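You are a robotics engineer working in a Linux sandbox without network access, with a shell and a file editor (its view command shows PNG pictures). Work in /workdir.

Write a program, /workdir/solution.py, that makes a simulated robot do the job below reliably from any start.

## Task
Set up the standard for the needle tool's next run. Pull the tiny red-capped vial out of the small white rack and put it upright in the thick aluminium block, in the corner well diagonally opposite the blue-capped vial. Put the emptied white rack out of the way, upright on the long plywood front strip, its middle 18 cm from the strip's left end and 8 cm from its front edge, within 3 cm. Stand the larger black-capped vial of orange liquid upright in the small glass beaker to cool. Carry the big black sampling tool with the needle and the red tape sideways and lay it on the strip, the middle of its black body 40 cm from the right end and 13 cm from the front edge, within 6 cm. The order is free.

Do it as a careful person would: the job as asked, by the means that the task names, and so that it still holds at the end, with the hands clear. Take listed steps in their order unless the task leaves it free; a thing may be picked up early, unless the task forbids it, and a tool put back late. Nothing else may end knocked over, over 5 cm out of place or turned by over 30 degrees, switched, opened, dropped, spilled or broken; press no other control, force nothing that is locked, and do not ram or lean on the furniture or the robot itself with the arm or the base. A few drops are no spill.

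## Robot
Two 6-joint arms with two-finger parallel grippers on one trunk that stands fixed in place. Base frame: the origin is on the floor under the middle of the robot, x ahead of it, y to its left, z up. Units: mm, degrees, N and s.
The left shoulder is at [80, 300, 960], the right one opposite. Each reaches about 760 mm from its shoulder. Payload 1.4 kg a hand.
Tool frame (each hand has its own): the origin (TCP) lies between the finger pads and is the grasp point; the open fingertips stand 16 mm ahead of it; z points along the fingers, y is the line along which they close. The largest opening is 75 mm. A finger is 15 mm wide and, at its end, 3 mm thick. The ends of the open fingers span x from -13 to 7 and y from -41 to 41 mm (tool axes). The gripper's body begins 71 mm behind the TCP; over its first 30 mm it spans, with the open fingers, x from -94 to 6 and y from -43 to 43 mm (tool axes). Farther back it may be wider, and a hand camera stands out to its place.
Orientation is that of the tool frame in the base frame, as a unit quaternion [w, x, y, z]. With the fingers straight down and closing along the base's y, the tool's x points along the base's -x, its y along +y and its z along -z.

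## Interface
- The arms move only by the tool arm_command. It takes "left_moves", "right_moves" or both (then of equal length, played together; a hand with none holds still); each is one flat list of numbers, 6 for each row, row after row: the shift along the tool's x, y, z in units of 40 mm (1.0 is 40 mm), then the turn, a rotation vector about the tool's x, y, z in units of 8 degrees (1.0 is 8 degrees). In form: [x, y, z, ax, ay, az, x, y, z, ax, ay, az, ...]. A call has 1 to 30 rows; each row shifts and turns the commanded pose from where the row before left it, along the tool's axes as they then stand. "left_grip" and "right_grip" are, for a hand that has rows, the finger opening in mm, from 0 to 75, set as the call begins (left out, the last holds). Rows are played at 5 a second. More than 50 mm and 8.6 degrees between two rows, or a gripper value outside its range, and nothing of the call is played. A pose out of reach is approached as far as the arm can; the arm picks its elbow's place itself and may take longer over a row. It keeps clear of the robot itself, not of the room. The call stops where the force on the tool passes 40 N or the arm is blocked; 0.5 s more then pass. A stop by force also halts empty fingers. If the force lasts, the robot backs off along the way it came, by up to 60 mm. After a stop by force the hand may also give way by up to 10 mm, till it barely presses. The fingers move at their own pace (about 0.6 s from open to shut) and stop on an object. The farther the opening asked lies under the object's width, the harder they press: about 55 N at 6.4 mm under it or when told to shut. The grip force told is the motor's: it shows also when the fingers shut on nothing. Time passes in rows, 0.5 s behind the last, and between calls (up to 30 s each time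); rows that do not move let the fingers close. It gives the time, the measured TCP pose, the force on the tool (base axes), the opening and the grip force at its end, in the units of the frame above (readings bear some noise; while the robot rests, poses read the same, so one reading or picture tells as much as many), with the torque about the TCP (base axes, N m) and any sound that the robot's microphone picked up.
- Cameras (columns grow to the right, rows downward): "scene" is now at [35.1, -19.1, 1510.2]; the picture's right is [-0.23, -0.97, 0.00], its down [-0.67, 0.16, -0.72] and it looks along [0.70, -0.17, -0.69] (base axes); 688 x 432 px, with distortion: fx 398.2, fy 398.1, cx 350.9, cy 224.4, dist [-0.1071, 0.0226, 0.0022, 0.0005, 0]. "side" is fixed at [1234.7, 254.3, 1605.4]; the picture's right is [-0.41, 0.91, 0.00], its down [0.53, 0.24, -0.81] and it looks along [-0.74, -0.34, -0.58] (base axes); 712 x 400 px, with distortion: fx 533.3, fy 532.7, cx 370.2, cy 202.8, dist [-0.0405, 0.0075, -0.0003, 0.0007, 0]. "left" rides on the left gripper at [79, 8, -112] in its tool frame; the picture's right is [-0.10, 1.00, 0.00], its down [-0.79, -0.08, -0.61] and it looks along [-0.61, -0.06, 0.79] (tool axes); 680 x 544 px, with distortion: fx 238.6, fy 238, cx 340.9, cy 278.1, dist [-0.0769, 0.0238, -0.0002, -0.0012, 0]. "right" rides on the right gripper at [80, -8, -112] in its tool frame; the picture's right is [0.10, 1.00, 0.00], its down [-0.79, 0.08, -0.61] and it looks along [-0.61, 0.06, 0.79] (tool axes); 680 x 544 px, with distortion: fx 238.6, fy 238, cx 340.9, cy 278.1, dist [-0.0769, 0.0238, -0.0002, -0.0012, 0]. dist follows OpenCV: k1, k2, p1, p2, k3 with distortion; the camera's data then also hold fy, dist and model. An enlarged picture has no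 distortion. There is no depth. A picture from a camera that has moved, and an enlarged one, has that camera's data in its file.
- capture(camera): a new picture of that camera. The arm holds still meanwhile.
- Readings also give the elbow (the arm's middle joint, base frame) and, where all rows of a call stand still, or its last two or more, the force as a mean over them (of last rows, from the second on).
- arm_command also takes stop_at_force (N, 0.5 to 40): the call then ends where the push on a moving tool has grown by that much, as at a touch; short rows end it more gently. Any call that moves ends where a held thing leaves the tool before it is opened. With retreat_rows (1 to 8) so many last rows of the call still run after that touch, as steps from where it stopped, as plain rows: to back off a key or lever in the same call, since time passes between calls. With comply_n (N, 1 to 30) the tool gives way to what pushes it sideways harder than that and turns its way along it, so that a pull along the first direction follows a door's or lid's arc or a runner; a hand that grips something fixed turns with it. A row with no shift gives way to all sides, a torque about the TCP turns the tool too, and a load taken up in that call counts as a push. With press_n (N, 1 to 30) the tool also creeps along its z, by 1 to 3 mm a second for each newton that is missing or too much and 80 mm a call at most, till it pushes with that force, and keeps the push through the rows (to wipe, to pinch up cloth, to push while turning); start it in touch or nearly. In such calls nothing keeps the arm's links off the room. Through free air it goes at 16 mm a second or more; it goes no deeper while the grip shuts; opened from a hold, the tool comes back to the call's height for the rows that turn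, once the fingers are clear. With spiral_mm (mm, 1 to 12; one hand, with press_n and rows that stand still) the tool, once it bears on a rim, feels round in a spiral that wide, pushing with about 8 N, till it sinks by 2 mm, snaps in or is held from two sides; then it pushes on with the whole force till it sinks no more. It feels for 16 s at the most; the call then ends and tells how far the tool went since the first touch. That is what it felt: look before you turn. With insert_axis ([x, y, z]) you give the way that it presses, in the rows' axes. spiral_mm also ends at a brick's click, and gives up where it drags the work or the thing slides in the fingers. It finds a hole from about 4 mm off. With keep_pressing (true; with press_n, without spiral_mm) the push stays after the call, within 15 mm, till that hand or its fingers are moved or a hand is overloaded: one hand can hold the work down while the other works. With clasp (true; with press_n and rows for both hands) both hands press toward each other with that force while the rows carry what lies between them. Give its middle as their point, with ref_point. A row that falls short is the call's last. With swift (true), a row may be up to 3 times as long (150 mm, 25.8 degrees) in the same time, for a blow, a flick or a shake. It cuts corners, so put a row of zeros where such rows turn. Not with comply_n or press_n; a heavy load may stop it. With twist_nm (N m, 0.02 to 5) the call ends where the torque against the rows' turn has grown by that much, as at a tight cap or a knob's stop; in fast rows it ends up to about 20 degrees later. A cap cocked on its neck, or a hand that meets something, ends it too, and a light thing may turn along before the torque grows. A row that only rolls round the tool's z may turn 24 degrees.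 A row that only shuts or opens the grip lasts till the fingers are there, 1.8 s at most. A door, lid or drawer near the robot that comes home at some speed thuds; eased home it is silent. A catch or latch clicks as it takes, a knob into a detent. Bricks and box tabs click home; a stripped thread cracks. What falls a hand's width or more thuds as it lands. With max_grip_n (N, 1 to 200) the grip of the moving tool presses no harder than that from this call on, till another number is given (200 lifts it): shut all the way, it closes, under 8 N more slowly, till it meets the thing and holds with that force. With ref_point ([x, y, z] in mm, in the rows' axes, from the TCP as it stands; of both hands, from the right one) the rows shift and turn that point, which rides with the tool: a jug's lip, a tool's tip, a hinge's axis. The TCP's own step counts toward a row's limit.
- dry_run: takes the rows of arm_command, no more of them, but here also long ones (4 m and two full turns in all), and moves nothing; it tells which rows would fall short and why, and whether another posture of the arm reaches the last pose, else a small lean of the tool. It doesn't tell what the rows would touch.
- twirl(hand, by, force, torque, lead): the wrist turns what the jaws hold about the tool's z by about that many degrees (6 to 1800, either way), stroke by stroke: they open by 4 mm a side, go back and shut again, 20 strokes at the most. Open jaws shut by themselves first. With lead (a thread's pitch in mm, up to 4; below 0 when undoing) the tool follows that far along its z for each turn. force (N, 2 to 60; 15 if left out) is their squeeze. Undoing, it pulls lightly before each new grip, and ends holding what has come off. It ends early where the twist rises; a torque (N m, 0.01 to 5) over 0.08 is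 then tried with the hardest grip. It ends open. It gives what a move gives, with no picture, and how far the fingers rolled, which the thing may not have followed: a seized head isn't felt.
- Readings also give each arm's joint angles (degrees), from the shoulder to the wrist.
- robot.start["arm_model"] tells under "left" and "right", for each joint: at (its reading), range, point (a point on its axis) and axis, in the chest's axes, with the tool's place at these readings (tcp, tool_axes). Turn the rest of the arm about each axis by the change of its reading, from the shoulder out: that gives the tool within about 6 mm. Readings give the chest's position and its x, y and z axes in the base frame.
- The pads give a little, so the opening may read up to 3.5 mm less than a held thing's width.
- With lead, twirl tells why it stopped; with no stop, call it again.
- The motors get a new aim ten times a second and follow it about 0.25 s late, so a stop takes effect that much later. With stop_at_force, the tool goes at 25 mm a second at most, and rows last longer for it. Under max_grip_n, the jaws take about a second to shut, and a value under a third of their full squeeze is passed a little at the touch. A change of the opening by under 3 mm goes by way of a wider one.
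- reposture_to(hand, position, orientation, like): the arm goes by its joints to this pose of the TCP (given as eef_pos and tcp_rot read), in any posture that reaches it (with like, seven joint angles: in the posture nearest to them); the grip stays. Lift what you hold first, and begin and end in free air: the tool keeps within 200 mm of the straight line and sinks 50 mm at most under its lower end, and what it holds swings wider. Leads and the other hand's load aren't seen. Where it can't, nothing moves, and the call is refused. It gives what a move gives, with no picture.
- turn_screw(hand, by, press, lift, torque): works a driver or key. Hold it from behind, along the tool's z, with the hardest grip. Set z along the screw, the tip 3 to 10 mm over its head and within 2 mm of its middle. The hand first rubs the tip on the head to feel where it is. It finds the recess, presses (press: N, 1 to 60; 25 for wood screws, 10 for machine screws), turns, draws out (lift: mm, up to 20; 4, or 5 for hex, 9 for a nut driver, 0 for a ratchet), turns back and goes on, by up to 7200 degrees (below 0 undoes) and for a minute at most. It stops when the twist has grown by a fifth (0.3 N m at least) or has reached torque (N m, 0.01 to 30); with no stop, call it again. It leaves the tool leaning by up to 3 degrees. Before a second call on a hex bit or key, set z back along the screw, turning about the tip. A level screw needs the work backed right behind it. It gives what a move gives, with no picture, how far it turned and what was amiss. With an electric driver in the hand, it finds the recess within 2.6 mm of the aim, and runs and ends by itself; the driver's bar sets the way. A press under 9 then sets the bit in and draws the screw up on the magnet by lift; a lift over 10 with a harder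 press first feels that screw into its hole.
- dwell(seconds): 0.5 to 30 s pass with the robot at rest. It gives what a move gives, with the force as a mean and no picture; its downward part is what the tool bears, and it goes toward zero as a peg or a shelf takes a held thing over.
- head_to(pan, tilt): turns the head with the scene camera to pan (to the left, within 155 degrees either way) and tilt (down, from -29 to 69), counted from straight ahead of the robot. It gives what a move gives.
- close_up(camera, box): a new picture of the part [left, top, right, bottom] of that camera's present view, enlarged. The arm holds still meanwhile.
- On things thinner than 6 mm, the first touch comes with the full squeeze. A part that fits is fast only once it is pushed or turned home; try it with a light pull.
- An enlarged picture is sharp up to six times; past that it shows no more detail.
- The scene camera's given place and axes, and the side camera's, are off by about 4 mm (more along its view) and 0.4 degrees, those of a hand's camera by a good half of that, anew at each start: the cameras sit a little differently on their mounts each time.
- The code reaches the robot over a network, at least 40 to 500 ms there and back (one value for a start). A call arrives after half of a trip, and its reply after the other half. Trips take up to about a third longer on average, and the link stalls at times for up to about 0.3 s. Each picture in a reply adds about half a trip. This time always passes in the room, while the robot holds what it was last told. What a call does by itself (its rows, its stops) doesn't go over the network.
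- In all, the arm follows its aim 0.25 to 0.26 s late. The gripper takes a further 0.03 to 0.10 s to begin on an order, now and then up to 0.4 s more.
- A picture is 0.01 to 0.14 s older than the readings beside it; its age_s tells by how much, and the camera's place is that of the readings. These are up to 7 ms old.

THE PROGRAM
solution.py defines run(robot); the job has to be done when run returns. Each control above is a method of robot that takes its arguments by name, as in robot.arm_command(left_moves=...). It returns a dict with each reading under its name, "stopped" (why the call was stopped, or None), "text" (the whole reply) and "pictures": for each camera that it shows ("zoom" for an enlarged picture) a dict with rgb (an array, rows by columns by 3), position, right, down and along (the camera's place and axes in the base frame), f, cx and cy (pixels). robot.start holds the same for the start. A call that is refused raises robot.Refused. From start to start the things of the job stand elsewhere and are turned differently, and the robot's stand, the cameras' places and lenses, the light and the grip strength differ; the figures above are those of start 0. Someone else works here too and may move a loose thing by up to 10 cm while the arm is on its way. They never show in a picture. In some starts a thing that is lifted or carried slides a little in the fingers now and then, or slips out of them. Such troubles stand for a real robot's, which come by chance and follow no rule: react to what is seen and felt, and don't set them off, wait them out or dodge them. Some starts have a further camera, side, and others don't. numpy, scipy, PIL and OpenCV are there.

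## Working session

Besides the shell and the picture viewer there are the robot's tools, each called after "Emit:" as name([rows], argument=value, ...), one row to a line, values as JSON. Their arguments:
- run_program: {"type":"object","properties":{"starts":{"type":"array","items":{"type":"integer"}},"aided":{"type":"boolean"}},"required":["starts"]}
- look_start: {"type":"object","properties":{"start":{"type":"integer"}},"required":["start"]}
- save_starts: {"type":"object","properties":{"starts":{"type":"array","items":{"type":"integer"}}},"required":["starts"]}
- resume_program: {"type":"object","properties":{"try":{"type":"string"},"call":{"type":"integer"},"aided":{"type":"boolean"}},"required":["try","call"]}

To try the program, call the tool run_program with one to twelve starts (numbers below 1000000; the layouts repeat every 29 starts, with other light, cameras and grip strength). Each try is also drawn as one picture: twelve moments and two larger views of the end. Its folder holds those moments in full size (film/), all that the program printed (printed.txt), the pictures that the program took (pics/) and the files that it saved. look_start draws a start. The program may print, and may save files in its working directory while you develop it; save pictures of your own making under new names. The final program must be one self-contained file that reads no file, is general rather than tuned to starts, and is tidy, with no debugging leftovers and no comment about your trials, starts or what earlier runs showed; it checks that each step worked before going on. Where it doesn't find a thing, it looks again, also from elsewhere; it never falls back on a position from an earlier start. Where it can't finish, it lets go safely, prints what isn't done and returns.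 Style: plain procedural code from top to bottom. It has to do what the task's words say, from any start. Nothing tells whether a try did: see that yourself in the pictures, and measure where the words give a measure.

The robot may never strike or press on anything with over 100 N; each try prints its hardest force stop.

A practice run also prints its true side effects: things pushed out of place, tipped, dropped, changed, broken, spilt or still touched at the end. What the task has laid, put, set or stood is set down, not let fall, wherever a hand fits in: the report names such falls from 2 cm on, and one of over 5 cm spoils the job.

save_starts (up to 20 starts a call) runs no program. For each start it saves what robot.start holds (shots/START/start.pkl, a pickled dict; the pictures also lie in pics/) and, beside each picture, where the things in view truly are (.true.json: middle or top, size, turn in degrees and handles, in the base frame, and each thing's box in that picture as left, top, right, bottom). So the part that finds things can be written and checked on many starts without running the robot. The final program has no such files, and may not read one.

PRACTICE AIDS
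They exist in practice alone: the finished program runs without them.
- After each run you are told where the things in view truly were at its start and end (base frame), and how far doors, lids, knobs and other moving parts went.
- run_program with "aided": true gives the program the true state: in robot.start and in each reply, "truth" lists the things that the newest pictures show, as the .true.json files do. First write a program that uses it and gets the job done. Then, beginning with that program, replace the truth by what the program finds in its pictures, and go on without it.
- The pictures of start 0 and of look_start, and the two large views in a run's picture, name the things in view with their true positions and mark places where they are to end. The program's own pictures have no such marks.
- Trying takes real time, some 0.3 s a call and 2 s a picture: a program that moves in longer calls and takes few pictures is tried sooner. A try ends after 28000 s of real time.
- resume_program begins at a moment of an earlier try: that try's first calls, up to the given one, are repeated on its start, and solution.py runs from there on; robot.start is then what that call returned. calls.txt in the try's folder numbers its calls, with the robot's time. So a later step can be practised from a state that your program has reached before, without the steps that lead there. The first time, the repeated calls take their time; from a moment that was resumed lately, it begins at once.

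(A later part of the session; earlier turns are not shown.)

```bash
cd /workdir; ls; ls src; cat build.sh final.sh; wc -l src/*; grep -n "def straight_edges" -A45 src/d_cam.py
```

```text
__pycache__
build.sh
e10.py
e11.py
e12.py
e4.py
e5.py
e6.py
e7.py
e8.py
e9.py
endv.py
final.sh
lg.sh
lib.py
mont.py
off.py
old
pics
runs
shots
solution.py
src
st.py
start0
t1.py
t10.py
t11.py
t12.py
t13.py
t14.py
t15.py
t16.py
t17.py
t18.py
t19.py
t2.py
t20.py
t21.py
t22.py
t23.py
t24.py
t25.py
t26.py
t27.py
t28.py
t29.py
t3.py
t30.py
t31.py
t32.py
t33.py
t34.py
t35.py
t36.py
t37.py
t38.py
t39.py
t4.py
t5.py
t6.py
t7.py
t8.py
t9.py
tabl.py
vm.py
a_head.py
b_geom.py
c_move.py
d_cam.py
e_models.py
f_match.py
g_find.py
h_plan.py
m_hold.py
n_steps.py
o_tool.py
y_debug.py
z_run.py
#!/bin/bash
# build.sh [experiment file]
cd /workdir; cat src/[a-x]_*.py src/y_debug.py ${1:-src/z_run.py} > solution.py; python -m py_compile solution.py && wc -l solution.py
#!/bin/bash
cd /workdir; cat src/[a-x]_*.py src/z_run.py | grep -v '#DEBUG$' | python -c "
import sys,re
s=sys.stdin.read(); s=re.sub(r'\n{4,}','\n\n\n',s); s=re.sub(r'\n+\n# -----','\n\n\n# -----',s); open('solution.py','w').write(s.rstrip()+'\n')"
python -m py_compile solution.py && wc -l solution.py
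   21 src/a_head.py
  136 src/b_geom.py
  108 src/c_move.py
  141 src/d_cam.py
  100 src/e_models.py
  153 src/f_match.py
  123 src/g_find.py
  117 src/h_plan.py
  140 src/m_hold.py
  154 src/n_steps.py
  115 src/o_tool.py
   62 src/y_debug.py
   54 src/z_run.py
 1424 total
38:def straight_edges(view):
39-    """For each straight edge in a picture, the normal of its plane through the camera, and its length in pixels."""
40-    height, width = view.rgb.shape[:2]
41-    wide = lens(view, 1.5) * [[0.87, 1, 1], [1, 0.87, 1], [1, 1, 1]]
42-    size = width * 3 // 2, height * 3 // 2
43-    maps = cv2.initUndistortRectifyMap(lens(view), view.dist, None, wide, size, cv2.CV_32FC1)
44-    grey = (16 * np.sqrt(view.rgb.mean(2))).astype(np.uint8)
45-    grey = cv2.remap(grey, *maps, cv2.INTER_CUBIC, borderMode=cv2.BORDER_REPLICATE)
46-    ends = cv2.createLineSegmentDetector().detect(grey)[0].reshape(-1, 2, 2).astype(float)
47-    length = np.linalg.norm(ends[:, 0] - ends[:, 1], axis=1) / 1.3
48-    ends = np.dstack([(ends - wide[:2, 2]) / np.diag(wide)[:2], np.ones(ends.shape[:2])])
49-    x, y = ends.mean(1).T[:2]
50-    on_gripper = ((abs(x) < 0.8) & (y > 0.15) & (y < 0.9)) | ((abs(x) < 0.4) & (y > 0.8))
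51-    pixels = project(view, view.position + 100 * ends @ view.axes)
52-    inside = np.all((pixels > -15) & (pixels < [width + 15, height + 15]), axis=(1, 2))
53-    wanted = (length > 14) & inside & ~(on_gripper & (view.camera != 'scene'))
54-    normals = np.cross(ends[wanted, 0], ends[wanted, 1]) @ view.axes
55-    return normals / np.linalg.norm(normals, axis=1, keepdims=True), length[wanted]
56-
57-
58-def room_turn(view, span):
59-    """The turn that sets a camera true, from the room's straight edges, which run along the base axes."""
60-    normals, length = straight_edges(view)
61-
62-    def agreement(turns, spread):
63-        misfit = np.abs(turns.astype(np.float32) @ normals.T.astype(np.float32)).min(1)
64-        return (np.minimum(length, 60) / (1 + misfit ** 2 / (spread ** 2 + (0.1 / length) ** 2))).sum(1)
65-
66-    def polished(guess):
67-        for spread in (0.01, 0.007, 0.005, 0.005, 0.004, 0.004, 0.003, 0.003):
68-            turned = normals @ guess.T
69-            axis = np.abs(turned).argmin(1)
70-            misfit = turned[np.arange(len(axis)), axis]
71-            slope = np.cross(turned, np.eye(3)[axis])
72-            noise = np.hypot(spread, 0.12 / length)
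73-            weight = 1 / noise ** 2 / (1 + (misfit / noise) ** 2) ** 2
74-            normal_matrix = slope.T @ (slope * weight[:, None]) + 100 * np.eye(3)
75-            guess = turn(-np.degrees(np.linalg.solve(normal_matrix, slope.T @ (weight * misfit)))) @ guess
76-        return guess
77-
78-    steps = np.arange(-span, span + 0.1, 0.75)
79-    turns = turn(np.stack(np.meshgrid(steps, steps, steps), -1).reshape(-1, 3))
80-    finalists = np.array([polished(guess) for guess in turns[np.argsort(-agreement(turns, 0.008))[:12]]])
81-    best = finalists[agreement(finalists, 0.003).argmax()]
82-    for axis in np.eye(3):
83-        turns = turn((np.arange(-span, span + 0.1, 0.1) - turn_of(best) @ axis)[:, None] * axis) @ best
```

```bash
cd /workdir; cat src/a_head.py src/b_geom.py src/c_move.py src/d_cam.py
```

```text
"""Set up the standard for the needle tool's next run.

The head camera finds the things by matching their shapes and colours. The hand camera then shows where the soft arm
truly is before each grasp and each placing. Every step is checked with the head camera and tried again if need be.
Lengths are in mm and angles in degrees; a thing's pose is (x, y, yaw) on the strip.
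"""
from types import SimpleNamespace

import cv2
import numpy as np
from scipy.optimize import least_squares
from scipy.spatial.transform import Rotation

TABLE = 907.0
UP = np.array([0.0, 0.0, 1.0])
state = SimpleNamespace(robot=None, reading=None, arms={}, things={})


class Trouble(Exception):
    """A step did not work out."""


# ---------------------------------------------------------------- geometry

def turn(vector):
    return Rotation.from_rotvec(np.radians(vector)).as_matrix()


def turn_of(matrix):
    return np.degrees(Rotation.from_matrix(matrix).as_rotvec())


def yawed(angle):
    return turn([0, 0, angle])


def wrapped(angle, period=360):
    return (angle + period / 2) % period - period / 2


def distance(first, second):
    return np.linalg.norm(first[:2] - second[:2])


def hand_axes(lean, heading, roll=0):
    """Fingers leaning forward from straight down, pointing along a heading, rolled about themselves."""
    return yawed(heading) @ turn([0, 180 - lean, 0]) @ yawed(roll)


def lean_of(axes):
    return np.degrees(np.arccos(-axes[2, 2]))


def heading_of(axes):
    return np.degrees(np.arctan2(axes[1, 2], axes[0, 2]))


def level_ahead(axes):
    return yawed(heading_of(axes))[:, 0]


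def place(points, pose):
    """Points of a thing's own frame in the base frame, for a pose (x, y, yaw)."""
    return np.asarray(points, float) @ yawed(pose[2]).T + [pose[0], pose[1], 0]


# ---------------------------------------------------------------- arm model

UPPER_ARM, FOREARM, WRIST_LINK, ELBOW_STRAIGHT = 264.0, 252.2, 74.1, 13.75
WRIST_TO_TCP = np.array([43.9, 0.0, 166.2])
JOINT_LOW = np.array([-100, -80, 22, -84, -84, -115])
JOINT_HIGH = np.array([100, 110, 165, 84, 84, 115])
STIFFNESS = np.array([80, 80, 80, 10, 10, 10.0])
FRICTION = np.array([0.2, 0.65, 0.45, 0.35, 0.3, 0.3])
TREMOR = np.array([0.55, 2.0, -1.6, -1.3, -0.95, 0.8])
SKEW_SPREAD = np.array([0.6, 0.9, 0.9, 1.2, 1.5, 1.5])
MAX_STRETCH = 508.0


def forward(arm, joints):
    """TCP and tool axes for the joints: swing, shoulder, elbow, wrist pitch, yaw and roll."""
    swing, shoulder, elbow, pitch, yaw, roll = np.radians(joints)
    out = np.array([np.cos(swing), np.sin(swing), 0])
    side = np.array([-np.sin(swing), np.cos(swing), 0])
    upper, fore, last = (np.sin(a) * out + np.cos(a) * UP for a in (
        shoulder, shoulder + elbow - np.radians(ELBOW_STRAIGHT), shoulder + elbow + pitch))
    z = np.cos(yaw) * last + np.sin(yaw) * side
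    x = np.cross(side, last)
    x = np.cos(roll) * x + np.sin(roll) * np.cross(z, x)
    axes = np.c_[x, np.cross(z, x), z]
    wrist = arm.root + 20 * out + UPPER_ARM * upper + FOREARM * fore + WRIST_LINK * last
    return wrist + axes @ WRIST_TO_TCP, axes


def inverse(arm, tcp, axes):
    """Joints for a tool pose, and how far the arm stretches for it."""
    wrist = tcp - axes @ WRIST_TO_TCP - arm.root
    swing = np.arctan2(wrist[1], wrist[0])
    out = np.array([np.cos(swing), np.sin(swing), 0])
    side = np.array([-np.sin(swing), np.cos(swing), 0])
    x, z = axes[:, 0], axes[:, 2]
    last = np.arctan2(z @ out, z[2]) % (2 * np.pi)
    ahead = wrist @ out - 20 - WRIST_LINK * np.sin(last)
    above = wrist[2] - WRIST_LINK * np.cos(last)
    stretch = np.hypot(ahead, above)
    bend = np.arccos(np.clip((stretch ** 2 - UPPER_ARM ** 2 - FOREARM ** 2) / (2 * UPPER_ARM * FOREARM), -1, 1))
    shoulder = np.arctan2(ahead, above) - np.arctan2(FOREARM * np.sin(bend), UPPER_ARM + FOREARM * np.cos(bend))
    elbow = bend + np.radians(ELBOW_STRAIGHT)
    unrolled = np.cos(last) * out - np.sin(last) * UP
    roll = np.arctan2(np.cross(unrolled, x) @ z, unrolled @ x)
    return np.degrees([swing, shoulder, elbow, last - shoulder - elbow, np.arcsin(z @ side), roll]), stretch


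def jacobian(arm, joints, point=(0, 0, 0)):
    """Shift (mm) of a point given in tool axes, and turn (degrees) of the tool, per degree of each joint."""
    tcp, axes = forward(arm, joints)
    moved = [forward(arm, joints + 0.01 * unit) for unit in np.eye(6)]
    return np.array([np.r_[p - tcp + (a - axes) @ point, turn_of(a @ axes.T)] for p, a in moved]).T / 0.01


def reachable(arm, tcp, axes, limit=MAX_STRETCH):
    joints, stretch = inverse(arm, tcp - arm.shift, axes)
    return stretch <= limit and np.all(joints > JOINT_LOW) and np.all(joints < JOINT_HIGH)


def read_pose(arm):
    w, x, y, z = state.reading[arm.name + '_tcp_rot']
    return np.array(state.reading[arm.name + '_eef_pos']), Rotation.from_quat([x, y, z, w]).as_matrix()


def read_joints(arm):
    return inverse(arm, *read_pose(arm))[0]


def true_pose(arm, joints=None):
    """The read pose, corrected by what the hand camera has shown of the joints' skew and the hand's place."""
    tcp, axes = forward(arm, (read_joints(arm) if joints is None else joints) + arm.skew)
    return tcp + arm.shift, axes


def joints_for(arm, tcp, axes):
    if not reachable(arm, tcp, axes, MAX_STRETCH + 5):
        raise Trouble('a pose is out of reach')
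    return inverse(arm, tcp - arm.shift, axes)[0] - arm.skew


def opening(arm):
    return state.reading[arm.name + '_opening']


def new_arm(name, side):
    arm = SimpleNamespace(name=name, side=side, root=np.array(state.reading['chest position']) + [60, 300 * side, 0],
                          skew=np.zeros(6), shift=np.zeros(3), trim=np.zeros(6), mount=np.zeros(3),
                          hold=None, weight=0.0, balance=np.zeros(3))
    arm.command, arm.aim = read_pose(arm), read_joints(arm)
    return arm


# ---------------------------------------------------------------- moving

# How closely the TCP is to be placed: ahead along the arm, aside and in height.
ROUGH, FAIR, FINE, EXACT = (2.5, 2.5, 5), (1.5, 1.5, 3), (1.2, 1.0, 2), (1.3, 0.6, 3)


def sag(arm, joints, weight):
    """How far the soft joints must be commanded past their places to bear a weight at the hand's balance point."""
    return np.degrees(np.degrees(weight * jacobian(arm, joints, arm.balance)[2]) / 1000 / STIFFNESS)


def start_afresh(arm):
    """After a stop the arm may have sunk from its commanded pose, so command the pose in which it now is."""
    arm.command, arm.aim, arm.trim, arm.weight = read_pose(arm), read_joints(arm), np.zeros(6), 0.0
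    position, orientation, joints = (state.reading[arm.name + key] for key in ('_eef_pos', '_tcp_rot', '_joint angles'))
    state.reading = state.robot.reposture_to(hand=arm.name, position=position, orientation=orientation, like=joints)
    log('afresh', arm.name, arm.aim, read_joints(arm), state.reading); say('AFRESH', state.reading['text'][:200])  #DEBUG


def play(arm, path, grip=None, weights=None, **options):
    """Command one row for each set of joints, with the weight that the hand is to bear in that row."""
    if grip is not None:
        options[arm.name + '_grip'] = float(grip)
    if weights is None:
        weights = np.full(len(path), arm.weight)
    for first in range(0, len(path), 30):
        rows, (tcp, axes) = [], arm.command
        for aim, weight in zip(path[first:first + 30], weights[first:]):
            next_tcp, next_axes = forward(arm, aim + (sag(arm, aim, weight) if weight else 0))
            # The robot rounds each row like this, which would add up to a drift if it were not followed here.
            shift, rotation = np.round((next_tcp - tcp) @ axes, 1), np.round(turn_of(axes.T @ next_axes), 2)
            tcp, axes = tcp + axes @ shift, axes @ turn(rotation)
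            rows += [*(shift / 40), *(rotation / 8)]
        state.reading = state.robot.arm_command(**{arm.name + '_moves': [float(v) for v in rows]}, **options)
        arm.command, arm.aim, arm.weight = (tcp, axes), aim, weight
        log('play', arm.name, path[-1], read_joints(arm), state.reading)  #DEBUG
        if state.reading['stopped']:
            say('STOP', arm.name, state.reading['stopped'][:110])  #DEBUG
            reason = state.reading['stopped']
            start_afresh(arm)
            raise Trouble(reason)


def run_through(arm, waypoints, pace, grip=None, rest=0):
    """Move through joint waypoints at an even pace (mm a row), and rest for some rows at the end."""
    points = np.array([arm.aim, *waypoints])
    poses = [forward(arm, joints) for joints in points]
    lengths = [max(np.linalg.norm(p - q), 7 * np.abs(j - k).max(), 6 * np.linalg.norm(turn_of(a.T @ b)), 1e-6)
               for (p, a), (q, b), j, k in zip(poses, poses[1:], points, points[1:])]
    along = np.r_[0, np.cumsum(lengths)]
    stations = np.r_[np.linspace(0, along[-1], int(along[-1] / pace) + 2)[1:], [along[-1]] * rest]
    play(arm, np.array([np.interp(stations, along, column) for column in points.T]).T, grip)


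def line(arm, start, end):
    """Joint waypoints along a straight line between two tool poses."""
    (p, a), (q, b) = start, end
    joints_for(arm, q, b)
    shares = np.linspace(0, 1, int(np.linalg.norm(q - p) / 15) + 2)[1:]
    return [inverse(arm, p + s * (q - p) - arm.shift, a @ turn(s * turn_of(a.T @ b)))[0] - arm.skew for s in shares]


def move(arm, tcp, axes, pace):
    waypoints = np.array(line(arm, true_pose(arm), (tcp, axes)))
    run_through(arm, waypoints + arm.trim + FRICTION * np.clip((waypoints - read_joints(arm)) / 0.5, -1, 1), pace)


def bear(arm, weight):
    """Ease over to bearing another weight; below zero, the hand presses down."""
    rows = int(abs(weight - arm.weight)) + 3
    play(arm, [arm.aim] * rows, weights=np.linspace(arm.weight, weight, rows + 1)[1:])


def swing(arm, joints, grip=None):
    run_through(arm, [joints + arm.trim], 32, grip)


def set_grip(arm, width, **options):
    play(arm, [arm.aim] * 5, width, **options)


def settle(arm, tcp, axes, tolerance, tries=6):
    """Free the joints from their friction with a fading tremor and trim their sag, until the TCP is in place."""
    goal = joints_for(arm, tcp, axes)
    for _ in range(tries):
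        miss = (tcp - true_pose(arm)[0]) @ yawed(goal[0])
        if np.linalg.norm(miss / tolerance) < 1 and np.abs(goal - read_joints(arm))[3:].max() < 1.5:
            break
        play(arm, goal + arm.trim + np.outer(np.linspace(1, 0, 12) * (-1) ** np.arange(12), TREMOR))
        arm.trim = np.clip(arm.trim + 0.7 * (goal - read_joints(arm)), -1.5, 1.5)
    say('settle', _, (tcp - true_pose(arm)[0]) @ yawed(heading_of(axes)), tolerance, arm.trim, level=2)  #DEBUG


def go(arm, tcp, axes, pace, tolerance, tries=6):
    move(arm, tcp, axes, pace)
    settle(arm, tcp, axes, tolerance, tries)


def folded(swing_angle):
    return np.array([swing_angle, -20, 110, 45, 0, 0.0])


def park(arm):
    """Fold the arm above the height of the bench, then swing it out of the head camera's view."""
    if np.abs(read_joints(arm) - folded(60 * arm.side)).max() > 10:
        swing(arm, folded(read_joints(arm)[0]))
        swing(arm, folded(60 * arm.side), grip=75)

# ---------------------------------------------------------------- cameras

def as_view(picture):
    """A picture with its camera as the readings give it."""
    return SimpleNamespace(
        rgb=picture['rgb'], position=np.array(picture['position'], float),
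        axes=np.array([picture['right'], picture['down'], picture['along']], float),
        focal=np.array([picture['f'], picture.get('fy', picture['f'])]),
        centre=np.array([picture['cx'], picture['cy']]), dist=np.array(picture.get('dist', np.zeros(5)), float))


def project(view, points):
    seen = (points - view.position) @ view.axes.T
    flat = seen[..., :2] / np.maximum(seen[..., 2:], 1.0)
    if view.dist.any():
        k1, k2, p1, p2 = view.dist[:4]
        square = np.minimum((flat ** 2).sum(-1, keepdims=True), 5.0)
        flat = flat * (1 + k1 * square + k2 * square ** 2 + 2 * (flat @ [p2, p1])[..., None]) + square * [p2, p1]
    return view.centre + view.focal * flat


def lens(view, scale=1.0):
    return np.array([[view.focal[0] * scale, 0, view.centre[0] * scale],
                     [0, view.focal[1] * scale, view.centre[1] * scale], [0, 0, 1]])


def rays(view, pixels):
    flat = cv2.undistortPoints(np.asarray(pixels, float).reshape(-1, 1, 2), lens(view), view.dist).reshape(-1, 2)
    return np.c_[flat, np.ones(len(flat))] @ view.axes


def on_level(view, pixels, height):
    ways = rays(view, pixels)
    return view.position + ways * (height - view.position[2]) / ways[:, 2:]


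def straight_edges(view):
    """For each straight edge in a picture, the normal of its plane through the camera, and its length in pixels."""
    height, width = view.rgb.shape[:2]
    wide = lens(view, 1.5) * [[0.87, 1, 1], [1, 0.87, 1], [1, 1, 1]]
    size = width * 3 // 2, height * 3 // 2
    maps = cv2.initUndistortRectifyMap(lens(view), view.dist, None, wide, size, cv2.CV_32FC1)
    grey = (16 * np.sqrt(view.rgb.mean(2))).astype(np.uint8)
    grey = cv2.remap(grey, *maps, cv2.INTER_CUBIC, borderMode=cv2.BORDER_REPLICATE)
    ends = cv2.createLineSegmentDetector().detect(grey)[0].reshape(-1, 2, 2).astype(float)
    length = np.linalg.norm(ends[:, 0] - ends[:, 1], axis=1) / 1.3
    ends = np.dstack([(ends - wide[:2, 2]) / np.diag(wide)[:2], np.ones(ends.shape[:2])])
    x, y = ends.mean(1).T[:2]
    on_gripper = ((abs(x) < 0.8) & (y > 0.15) & (y < 0.9)) | ((abs(x) < 0.4) & (y > 0.8))
    pixels = project(view, view.position + 100 * ends @ view.axes)
    inside = np.all((pixels > -15) & (pixels < [width + 15, height + 15]), axis=(1, 2))
    wanted = (length > 14) & inside & ~(on_gripper & (view.camera != 'scene'))
    normals = np.cross(ends[wanted, 0], ends[wanted, 1]) @ view.axes
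    return normals / np.linalg.norm(normals, axis=1, keepdims=True), length[wanted]


def room_turn(view, span):
    """The turn that sets a camera true, from the room's straight edges, which run along the base axes."""
    normals, length = straight_edges(view)

    def agreement(turns, spread):
        misfit = np.abs(turns.astype(np.float32) @ normals.T.astype(np.float32)).min(1)
        return (np.minimum(length, 60) / (1 + misfit ** 2 / (spread ** 2 + (0.1 / length) ** 2))).sum(1)

    def polished(guess):
        for spread in (0.01, 0.007, 0.005, 0.005, 0.004, 0.004, 0.003, 0.003):
            turned = normals @ guess.T
            axis = np.abs(turned).argmin(1)
            misfit = turned[np.arange(len(axis)), axis]
            slope = np.cross(turned, np.eye(3)[axis])
            noise = np.hypot(spread, 0.12 / length)
            weight = 1 / noise ** 2 / (1 + (misfit / noise) ** 2) ** 2
            normal_matrix = slope.T @ (slope * weight[:, None]) + 100 * np.eye(3)
            guess = turn(-np.degrees(np.linalg.solve(normal_matrix, slope.T @ (weight * misfit)))) @ guess
        return guess

    steps = np.arange(-span, span + 0.1, 0.75)
    turns = turn(np.stack(np.meshgrid(steps, steps, steps), -1).reshape(-1, 3))
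    finalists = np.array([polished(guess) for guess in turns[np.argsort(-agreement(turns, 0.008))[:12]]])
    best = finalists[agreement(finalists, 0.003).argmax()]
    for axis in np.eye(3):
        turns = turn((np.arange(-span, span + 0.1, 0.1) - turn_of(best) @ axis)[:, None] * axis) @ best
        best = polished(turns[agreement(turns, 0.003).argmax()])
    return best


def hand_view(arm, picture):
    """A hand camera's picture, with the camera where it truly is."""
    view = as_view(picture)
    (read_tcp, read_axes), (tcp, axes) = read_pose(arm), true_pose(arm)
    correction = axes @ read_axes.T
    view.position = tcp + correction @ (view.position - read_tcp) - axes @ arm.mount
    view.axes = view.axes @ correction.T
    view.camera = arm.name
    return view


def take(camera):
    return seen(state.robot.capture(camera=camera))['pictures'][camera]  #DEBUG
    return state.robot.capture(camera=camera)['pictures'][camera]


def hand_look(arm):
    """Take a picture with the hand camera, and learn the joints' skew from it."""
    picture = take(arm.name)
    error = turn_of(room_turn(hand_view(arm, picture), 3 if arm.skew.any() else 9))
    wanted = turn(error) @ true_pose(arm)[1]
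    joints = read_joints(arm)
    for _ in range(2):
        lever = jacobian(arm, joints + arm.skew)[3:] * SKEW_SPREAD
        arm.skew = arm.skew + SKEW_SPREAD * (np.linalg.pinv(lever) @ turn_of(wanted @ true_pose(arm)[1].T))
    say('look', arm.name, error, arm.skew, level=2)  #DEBUG
    return keep(hand_view(arm, picture))  #DEBUG
    return hand_view(arm, picture)


def head_look(target):
    """Turn the head toward a point and take a picture."""
    way = np.asarray(target, float) - [0, 0, 1500]
    state.robot.head_to(pan=float(np.degrees(np.arctan2(way[1], way[0]))),
                        tilt=float(min(65, np.degrees(np.arctan2(-way[2], np.hypot(way[0], way[1]))))))
    view = as_view(take('scene'))
    view.camera, view.correction = 'scene', np.eye(3)
    return keep(view)  #DEBUG
    return view


def enlarge(view, points, margin=1.1):
    """An enlarged picture, from the camera that took this view, of the part that holds the points."""
    height, width = view.rgb.shape[:2]
    pixels = project(view, np.asarray(points, float))
    low, high = pixels.min(0), pixels.max(0)
    share = np.clip(margin * ((high - low) / [width, height]).max(), 1 / 6, 0.95)
    size = share * np.array([width, height])
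    corner = np.clip((low + high - size) / 2, 0, [width, height] - size)
    frame = [int(v) for v in (*corner, *(corner + size))]
    picture = state.robot.close_up(camera=view.camera, box=frame)['pictures']['zoom']
    return keep(as_view(picture) if view.camera == 'scene' else hand_view(state.arms[view.camera], picture))  #DEBUG
    return as_view(picture) if view.camera == 'scene' else hand_view(state.arms[view.camera], picture)
```

```bash
cd /workdir; cat src/e_models.py src/f_match.py src/g_find.py
```

```text
# ---------------------------------------------------------------- what the things look like
# A thing has marks for the wide search: (colour, spot radius or 0 for an area, full contrast, weight, points),
# and convex parts whose outlines serve the exact fit: (colour, corners, which side of it counts).
# It counts as found where the search scores its likeness and the given share of its outline fits.

def grid(xs, ys, z):
    return np.array([[x, y, z] for x in xs for y in ys], float)


def ring(centre, radius, count=20):
    angles = np.arange(count) * 2 * np.pi / count
    return np.asarray(centre, float) + radius * np.c_[np.cos(angles), np.sin(angles), 0 * angles]


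def cylinder(x, y, radius, low, high):
    return np.r_[ring([x, y, low], radius), ring([x, y, high], radius)]


def box(xs, ys, low, high):
    return np.r_[grid(xs, ys, low), grid(xs, ys, high)]


RACK_TOP, BLOCK_TOP, WELL_FLOOR, BEAKER_FLOOR, GLASS_TOP = TABLE + np.array([16, 40, 19, 9.3, 73])
RED_TOP, SMALL_VIAL = TABLE + 38, 35
RACK_HOLES = grid(np.arange(-36, 37, 18), (-18, 0, 18), RACK_TOP)
WELLS = grid(np.arange(-27, 28, 18), np.arange(-45, 46, 18), BLOCK_TOP)
TOOL_TOP = TABLE + 40
TOOL_SCREWS = np.array([[39.7, -149.6, 1], [-21, -149.6, 1], [59.4, 81.8, 1], [19.2, -84.4, 7],
                        [-27.2, -79.5, 7], [0, -22, 35], [0, 16.2, 35]]) + TOOL_TOP * UP
TOOL_MIDDLE = np.array([10, -34, TABLE + 20.0])
STRIP_LENGTH, STRIP_DEPTH = 1280, 300

ALL_ROUND, NEAR_SIDE, FAR_SIDE = (-1, 1), (0.1, 1), (-1, -0.7)


def fingertips(width):
    """The ends of both fingers, in tool axes."""
    corners = ((5, 0.3, 16), (-6, 0.3, 16), (-20.2, 0.3, 0), (5, 0.3, 0), (5, 3, 16), (5, 5.9, 0))
    return [('dark', np.array([(x, side * (width / 2 + y), z) for x, y, z in corners]), ALL_ROUND) for side in (-1, 1)]


def strip_end(side):
    """The strip seen from the front corner of its left (1) or right (-1) end."""
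    inward = -side * np.array([10, 60, 150, 250, 350])
    return SimpleNamespace(
        yaws=[-0.3, 0.3], likeness=0.5, share=0.45,
        marks=[('wood', 0, 1, 1, grid((10, 60, 120), inward[:2], TABLE)),
               ('wood', 0, 1, 1, grid([8], inward, TABLE - 30)),
               ('wood', 0, 1, -1, grid((20, 60, 120), (12 * side, 40 * side), TABLE)),
               ('wood', 0, 1, -1, grid([-10], inward, TABLE - 35))],
        parts=[('light', box((0, STRIP_DEPTH), (0, -side * STRIP_LENGTH), TABLE - 35, TABLE), ALL_ROUND)])


TOOL_DARK = np.r_[grid((-38, 58), (-105, -60, -15, 30, 78), TOOL_TOP), grid((15, 58), [-146], TOOL_TOP),
                  grid((-38, 10, 58), (-146, 78), TABLE + 5)]
TOOL_BESIDE = np.concatenate([grid(xs, ys, z) for z in (TABLE, TOOL_TOP)
                              for xs, ys in (((-58, 78), (-140, -110, 75)), ((-35, 20), (-168, 100)))])
TOOL_RED = grid((-40, -20), (-140, -127), TOOL_TOP)
TOOL_BODY = [('dark', box((-46.5, 66), (-156, 88), TABLE, TOOL_TOP), ALL_ROUND)]
LOOKS = {
    'left end': strip_end(1),
    'right end': strip_end(-1),
    'rack': SimpleNamespace(
        yaws=np.arange(-90, 90, 3), likeness=0.53, share=0.75,
        marks=[('dark', 6, 0.3, 1, RACK_HOLES),
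               ('blue', 0, 0.25, 1, grid((-45, -9, 9, 45), (-27, -9, 9, 27), RACK_TOP)),
               ('dark', 0, 1, -1, grid((-45, -9, 9, 45), (-27, -9, 9, 27), RACK_TOP)),
               ('blue', 0, 0.25, -1, np.r_[grid((-40, 0, 40), (-42, 42), TABLE + 8),
                                           grid((-62, 62), (-20, 0, 20), TABLE + 8)])],
        parts=[('dark', ring(hole, 6.3), ALL_ROUND) for hole in RACK_HOLES]),
    'block': SimpleNamespace(
        yaws=np.arange(-90, 90, 3), likeness=0.75, share=0.35,
        marks=[('dark', 6, 0.3, 1, WELLS),
               ('dark', 6, 0.3, -0.4, np.r_[grid((-45, 45), (-45, -9, 9, 45), BLOCK_TOP),
                                            grid((-27, 27), (-63, 63), BLOCK_TOP)])],
        parts=[part for well in WELLS for part in (
            ('dark', ring(well, 6.9), NEAR_SIDE), ('light', ring(well, 6.9), FAR_SIDE),
            ('dark', ring(well - 0.8 * UP, 6.3), FAR_SIDE))]),
    'orange vial': SimpleNamespace(
        yaws=[0], likeness=0.4, share=0.7,
        marks=[('dark', 11, 1.0, 1, [[0, 0, GLASS_TOP - 6]]), ('orange', 11, 0.35, 1, [[0, 0, TABLE + 27]])],
        parts=[('dark', cylinder(0, 0, 10.1, GLASS_TOP - 9.9, GLASS_TOP), ALL_ROUND),
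               ('orange', cylinder(0, 0, 10.2, TABLE + 21.7, TABLE + 31.15), ALL_ROUND)]),
    'beaker': SimpleNamespace(
        yaws=[0], likeness=0.55, share=0.65,
        marks=[('dark', 3, 0.2, 1, ring([0, 0, GLASS_TOP], 29, 16)),
               ('olive', 0, 0.15, 2, np.r_[ring([0, 0, BEAKER_FLOOR], 21, 12), ring([0, 0, BEAKER_FLOOR], 10, 4)]),
               ('bare', 0, 1, 1, ring([0, 0, BEAKER_FLOOR], 36, 16)),
               ('olive', 0, 0.15, -1, ring([0, 0, BEAKER_FLOOR], 36, 16))],
        parts=[('dark', ring([0, 0, BEAKER_FLOOR], 23.7, 32), ALL_ROUND)]),
    'tool body': SimpleNamespace(
        yaws=np.arange(-180, 180, 3), likeness=0.5, share=0.1, parts=TOOL_BODY,
        marks=[('dark', 0, 1.3, 1, TOOL_DARK), ('dark', 0, 1.3, -1, TOOL_BESIDE), ('red', 0, 0.6, 1, TOOL_RED)]),
    'tool': SimpleNamespace(
        yaws=np.arange(-20, 20.1, 0.5), likeness=0.7, share=0.35,
        marks=[('light', 3, 0.4, 1, TOOL_SCREWS), ('red', 0, 0.6, 0.3, TOOL_RED)],
        parts=[('light', cylinder(u, v, 2.7, z - 0.8, z + 0.3), ALL_ROUND) for u, v, z in TOOL_SCREWS]),
}


# ---------------------------------------------------------------- finding things in pictures

def plywood_colour(view, logs):
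    """The usual colour of the yellowish pixels on the bench before the robot."""
    rows, columns = np.mgrid[:logs.shape[0]:5, :logs.shape[1]:5].reshape(2, -1)
    sample, spots = logs[rows, columns], on_level(view, np.c_[columns, rows], TABLE)
    red, green, blue = sample.T
    yellowish = (abs(red - green - 0.08) < 0.15) & (abs(green - blue - 0.3) < 0.17) & (green > 4.7)
    for chosen in (yellowish & (abs(spots[:, 0] - 620) < 150) & (abs(spots[:, 1]) < 700), yellowish):
        if chosen.sum() > 60:
            return np.median(sample[chosen & (green >= np.quantile(green[chosen], 0.3))], 0)
    return np.log([240, 220, 170], dtype=np.float32)


def colour(view, name):
    """How strongly each pixel has a colour, as a log ratio to the plywood in the same picture."""
    if not hasattr(view, 'tints'):
        logs = np.log(cv2.GaussianBlur(view.rgb.astype(np.float32), (0, 0), 0.7) + 15)
        red, green, blue = np.moveaxis(logs - plywood_colour(view, logs), 2, 0)
        light = (red + green + blue) / 3
        unlike = np.hypot(red - green, 0.8 * (green - blue))
        view.tints = {'light': light, 'dark': -light, 'red': red - green, 'orange': red - blue, 'blue': blue - red,
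                      'wood': np.clip(1.3 - 5 * unlike - np.maximum(abs(light) - 0.4, 0) * 2, 0, 1),
                      'bare': np.clip(2 - 8 * abs(light), 0, 1) * (unlike < 0.2),
                      'olive': np.clip(np.minimum(-light - 0.08, 1.0 + light), 0, 1) * (unlike < 0.2)}
    return view.tints[name]


def sampled(image, pixels, outside=0.0):
    pixels = pixels.astype(np.float32)
    return cv2.remap(image, pixels[..., 0], pixels[..., 1], cv2.INTER_LINEAR, borderValue=outside)


def mark_map(view, tint, radius, full, plane, step):
    """How well each point of a level plane shows a mark, from -1 to 1."""
    flat = sampled(colour(view, tint), project(view, plane))
    if not radius:
        return np.clip(flat / full, 0, 1)
    reach = int(1.5 * radius / step) + 1
    away = step * np.hypot(*np.mgrid[-reach:reach + 1, -reach:reach + 1])
    inner, outer = away <= 0.8 * radius, (away > 1.1 * radius) & (away <= 1.5 * radius + step / 2)
    return np.clip(cv2.filter2D(flat, -1, inner / inner.sum() - outer / outer.sum()) / full, -1, 1)


def search(view, marks, xs, ys, yaws, step):
    """Yield the likeliest poses (x, y, yaw) of a thing within ranges of x and y, each with a score from 0 to 1."""
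    margin = int(max(np.linalg.norm(np.array(mark[4])[:, :2], axis=1).max() + 2 * mark[1] for mark in marks) / step) + 2
    rows, columns = int((xs[1] - xs[0]) / step) + 1, int((ys[1] - ys[0]) / step) + 1
    x, y = np.meshgrid(xs[0] + step * np.arange(-margin, rows + margin),
                       ys[0] + step * np.arange(-margin, columns + margin), indexing='ij')
    layers = []
    for tint, radius, full, weight, points in marks:
        points = np.array(points, float)
        for height in np.unique(points[:, 2]):
            layer = mark_map(view, tint, radius, full, np.dstack([x, y, np.full_like(x, height)]), step)
            layers.append((weight / len(points) * layer, points[points[:, 2] == height]))
    scores = np.zeros((len(yaws), rows, columns), np.float32)
    for score, yaw in zip(scores, yaws):
        for layer, points in layers:
            for i, j in np.rint(place(points, (0, 0, yaw))[:, :2] / step).astype(int) + margin:
                score += layer[i:i + rows, j:j + columns]
    best, apart = scores.max(0) / sum(max(mark[3], 0) for mark in marks), int(20 / step)
    for _ in range(8):
        i, j = np.unravel_index(best.argmax(), best.shape)
        yield np.array([xs[0] + step * i, ys[0] + step * j, yaws[scores[:, i, j].argmax()]], float), best[i, j]
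        best[max(i - apart, 0):i + apart, max(j - apart, 0):j + apart] = -1


def outline(view, corners, facing, pose, rise):
    """Points along the outline of a convex part in a picture, in the thing's frame, with their outward normals."""
    pixels = project(view, place(corners, pose) - rise * UP)
    hull = cv2.convexHull(pixels.astype(np.float32), returnPoints=False)[:, 0]
    points, normals = [], []
    for a, b in zip(hull, np.roll(hull, -1)):
        side = pixels[b] - pixels[a]
        count = int(min(np.linalg.norm(side) / 9, 150)) + 1
        shares = (np.arange(count)[:, None] + 0.5) / count
        points += list(corners[a] + shares * (corners[b] - corners[a]))
        normals += [np.array([side[1], -side[0]]) / max(np.linalg.norm(side), 1e-6)] * count
    points, normals = np.array(points), np.array(normals)
    middle = corners.mean(0)
    toward = ((view.position - place(middle, pose)) @ yawed(pose[2]))[:2]
    outward = (points - middle)[:, :2]
    cosine = outward @ toward / (np.linalg.norm(outward, axis=1) * np.linalg.norm(toward) + 1e-9)
    wanted = (cosine >= facing[0]) & (cosine <= facing[1])
    return points[wanted], normals[wanted]


def align(view, parts, pose, spans, step, rise=0.0):
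    """The shift of a thing, within spans along x, y and z, at which its outlines show the most contrast."""
    xs, ys, zs = (np.arange(-span, span + 0.1, step, dtype=np.float32) for span in spans)
    shifts = np.stack(np.meshgrid(xs, ys, zs), -1).reshape(-1, len(ys), 1, 3)
    score = -2e-5 * (shifts[..., 0, :] ** 2).sum(-1)
    for tint, corners, facing in parts:
        points, normals = outline(view, corners, facing, pose, rise)
        some = np.linspace(0, len(points) - 1, min(len(points), max(3, 120 // len(parts)))).astype(int)
        pixels = project(view, place(points[some], pose) - rise * UP + shifts).reshape(len(shifts), -1, 2)
        scale = view.focal[0] / np.linalg.norm(place(corners[0], pose) - view.position)
        across = np.tile(normals[some], (len(ys), 1)) * 0.9 * scale
        contrast = sampled(colour(view, tint), pixels - across) - sampled(colour(view, tint), pixels + across)
        score += np.clip(contrast / 0.4, -0.5, 1).reshape(*score.shape, -1).mean(-1) / len(parts)
    return shifts.reshape(-1, 3)[score.argmax()]


def edges(view, parts, pose, rise, reach):
    """Near each outline point, the place where the part's colour falls off most steeply."""
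    found = []
    steps = np.linspace(-1, 1, 41)
    height, width = view.rgb.shape[:2]
    for tint, corners, facing in parts:
        points, normals = outline(view, corners, facing, pose, rise)
        if not len(points):
            continue
        there = place(points, pose) - rise * UP
        pixels = project(view, there)
        scale = view.focal[0] / np.maximum((there - view.position) @ view.axes[2], 20)
        span = np.maximum(reach * scale, 3)
        track = pixels[:, None] + (steps[:, None] * span[:, None, None]) * normals[:, None]
        across = 1.2 * normals[:, None]
        fall = sampled(colour(view, tint), track - across) - sampled(colour(view, tint), track + across)
        peak = (fall * (1 - 0.5 * steps ** 2)).argmax(1)
        near = np.maximum(fall - 0.7 * fall[np.arange(len(peak)), peak, None], 0)
        near = near * (abs(steps - steps[peak, None]) * span[:, None] < 3)
        shift = span * (near @ steps) / (near.sum(1) + 1e-9)
        inside = np.all((track > 2) & (track < [width - 3, height - 3]), axis=(1, 2))
        found.append(np.c_[points, normals, pixels + shift[:, None] * normals, scale, fall.max(1)][inside])
    return np.concatenate(found)


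def fit(view, parts, pose, rise=0.0, free=(1, 1, 1, 1), reaches=(3, 2, 1.2, 1)):
    """Fit the parts' outlines to the picture. Gives the pose, the camera's missing height, and the share that fits."""
    values, free = np.r_[pose, rise].astype(float), np.array(free, bool)
    share = 0.0
    for reach in reaches:
        found = edges(view, parts, values[:3], values[3], reach)
        if len(found) < 12:
            return values[:3], values[3], 0.0
        points, normals, pixels, scale, strength = found[:, :3], found[:, 3:5], found[:, 5:7], found[:, 7], found[:, 8]
        weight = np.clip(strength / 0.15, 0, 1)

        def misfit(change):
            trial = values.copy()
            trial[free] += change
            gaps = ((project(view, place(points, trial) - trial[3] * UP) - pixels) * normals).sum(1)
            return gaps / np.maximum(0.2 * reach * scale, 0.6)

        change = least_squares(lambda c: np.r_[np.sqrt(weight) * misfit(c), 0.1 * c], np.zeros(free.sum()),
                               loss='cauchy').x
        share = np.mean((abs(misfit(change)) < 2) & (strength > 0.06))
        values[free] += change
    return values[:3], values[3], share


# ---------------------------------------------------------------- where the things are

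def extent(parts, pose):
    return place(np.concatenate([corners for _, corners, _ in parts]), pose)


def strip_ranges():
    left, right = state.things['left end'], state.things['right end']
    return (left[0], left[0] + STRIP_DEPTH), (right[1], left[1])


def find_in(view, name, xs, ys):
    """Search a head camera's view for a thing. Gives its pose, or None."""
    look = LOOKS[name]
    step = 3.0 if name == 'tool body' or 'end' in name else 2.0
    for pose, score in search(view, look.marks, xs, ys, look.yaws, step):
        if score < look.likeness:
            break
        if name in ('rack', 'beaker') and distance(pose, state.things['block']) < 65:
            continue
        pose, _, share = fit(view, look.parts, pose, free=(1, 1, len(look.yaws) > 1, 0),
                             reaches=(3, 2) if len(look.parts) > 2 else (8, 5, 3))
        say('find', name, pose, float(score), float(share), true_xy(name) - pose[:2])  #DEBUG
        if share > look.share:
            return pose
    return None


def find(names, aims, ranges=None):
    """Look for things with the head camera, from one direction after another, and note their poses."""
    missing = list(names)
    for aim in aims:
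        view = head_look([600, aim, TABLE])
        for name in list(missing):
            pose = find_in(view, name, *(ranges or strip_ranges()))
            if pose is not None:
                state.things[name] = pose
                missing.remove(name)
        if not missing:
            return view
    raise Trouble('the %s is not to be seen' % missing[0])


def find_strip():
    for aim in (350, 500, 200, 650):
        left = find_in(head_look([600, aim, TABLE]), 'left end', (300, 700), (250, 900))
        if left is None:
            continue
        x, y = left[0], left[1] - STRIP_LENGTH
        right = find_in(head_look([600, -aim, TABLE]), 'right end', (x - 20, x + 20), (y - 45, y + 45))
        if right is not None:
            state.things.update({'left end': left, 'right end': right})
            return
    raise Trouble('the strip is not to be seen')


def find_small(*names):
    return find(names, state.things['left end'][1] - np.array([300, 500, 100, 700]))


def find_tool():
    """Find the tool's black body, then its exact pose from its screw heads."""
    look = LOOKS['tool']
    for aims in ((600, 400), (400, 800), (800, 1000), (200, 1000)):
        view = find(['tool body'], state.things['right end'][1] + np.array(aims))
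        rough = state.things.pop('tool body')
        view = enlarge(view, extent(TOOL_BODY, rough), 1.4)
        xs, ys = rough[:2, None] + [-45, 45]
        pose, score = next(search(view, look.marks, xs, ys, rough[2] + look.yaws, 1.0))
        if score > look.likeness:
            state.things['tool'] = fit(view, look.parts, pose, free=(1, 1, 1, 0), reaches=(2, 1.5))[0]
            say('find tool', state.things['tool'], float(score), true_xy('tool') - state.things['tool'][:2])  #DEBUG
            return
    raise Trouble('the tool is not to be seen clearly')


def inspect(name):
    """An enlarged view of a thing from the head camera, with the thing's pose as that view shows it."""
    look, pose = LOOKS[name], state.things[name]
    corners = extent(look.parts, pose)
    view = enlarge(head_look(corners.mean(0)), np.r_[corners, corners + 25 * UP], 1.3)
    shift = align(view, look.parts, pose, (7, 7, 7), 1)
    seen_at, rise, _ = fit(view, look.parts, pose + shift * [1, 1, 0], -shift[2], (1, 1, 1, 0), (2, 1.5, 1))
    say('inspect', name, seen_at - pose, float(rise), float(_))  #DEBUG
    view.position = view.position + np.r_[pose[:2] - seen_at[:2], rise]
    return view


def sight(arm, name, wide=False):
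    """See a thing with the hand camera, and learn from it where the hand truly is."""
    pose, look = state.things[name], LOOKS[name]
    # From close by, the tool's screw heads are seen too flatly to tell how far ahead they are.
    shows_range = wide or name != 'tool'
    free = (shows_range, 1, len(look.yaws) > 1, 1)
    spans, step = ((36, 36, 24), 2) if wide else ((7 * shows_range, 7, 7), 1)
    view = hand_look(arm)
    shift = align(view, look.parts + (TOOL_BODY if name == 'tool' else []), pose, spans, step)
    seen_at, rise, share = fit(view, look.parts, pose + shift * [1, 1, 0], -shift[2], free, (2, 1.5))
    if name != 'beaker':
        corners = extent(look.parts, seen_at) - rise * UP
        view = enlarge(view, np.r_[corners, corners + 25 * UP] if name in ('rack', 'block') else corners, 1.15)
        shift = align(view, look.parts, seen_at, (5, 5, 5), 1, rise) if wide and name == 'tool' else np.zeros(3)
        seen_at, rise = seen_at + shift * [1, 1, 0], rise - shift[2]
        seen_at, rise, share = fit(view, look.parts, seen_at, rise, free, (2, 1.2, 1, 0.7))
    correction = np.r_[pose[:2] - seen_at[:2], rise]
    if name == 'beaker':
        # The size of its faint floor is a poor gauge of height, so only the direction to it is used.
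        way = place([0, 0, BEAKER_FLOOR], pose) - correction - view.position
        correction = correction - way * rise / way[2]
    say('sight', name, correction, 'yaw %.1f' % (seen_at[2] - pose[2]), float(share), 'shift', arm.shift + correction)  #DEBUG
    if share < min(look.share, 0.6) or np.abs((arm.shift + correction)[:2]).max() > 40:
        raise Trouble('the %s is not where it was' % name)
    arm.shift = arm.shift + correction
    pose[2] = seen_at[2]


def strongest(view, tint, points):
    """Which of the points shows a colour most, and how strongly."""
    around = np.asarray(points)[:, None] + ring([0, 0, 0], 4.5, 12)
    strength = np.median(sampled(colour(view, tint), project(view, around)), axis=1)
    return strength.argmax(), strength.max()
```

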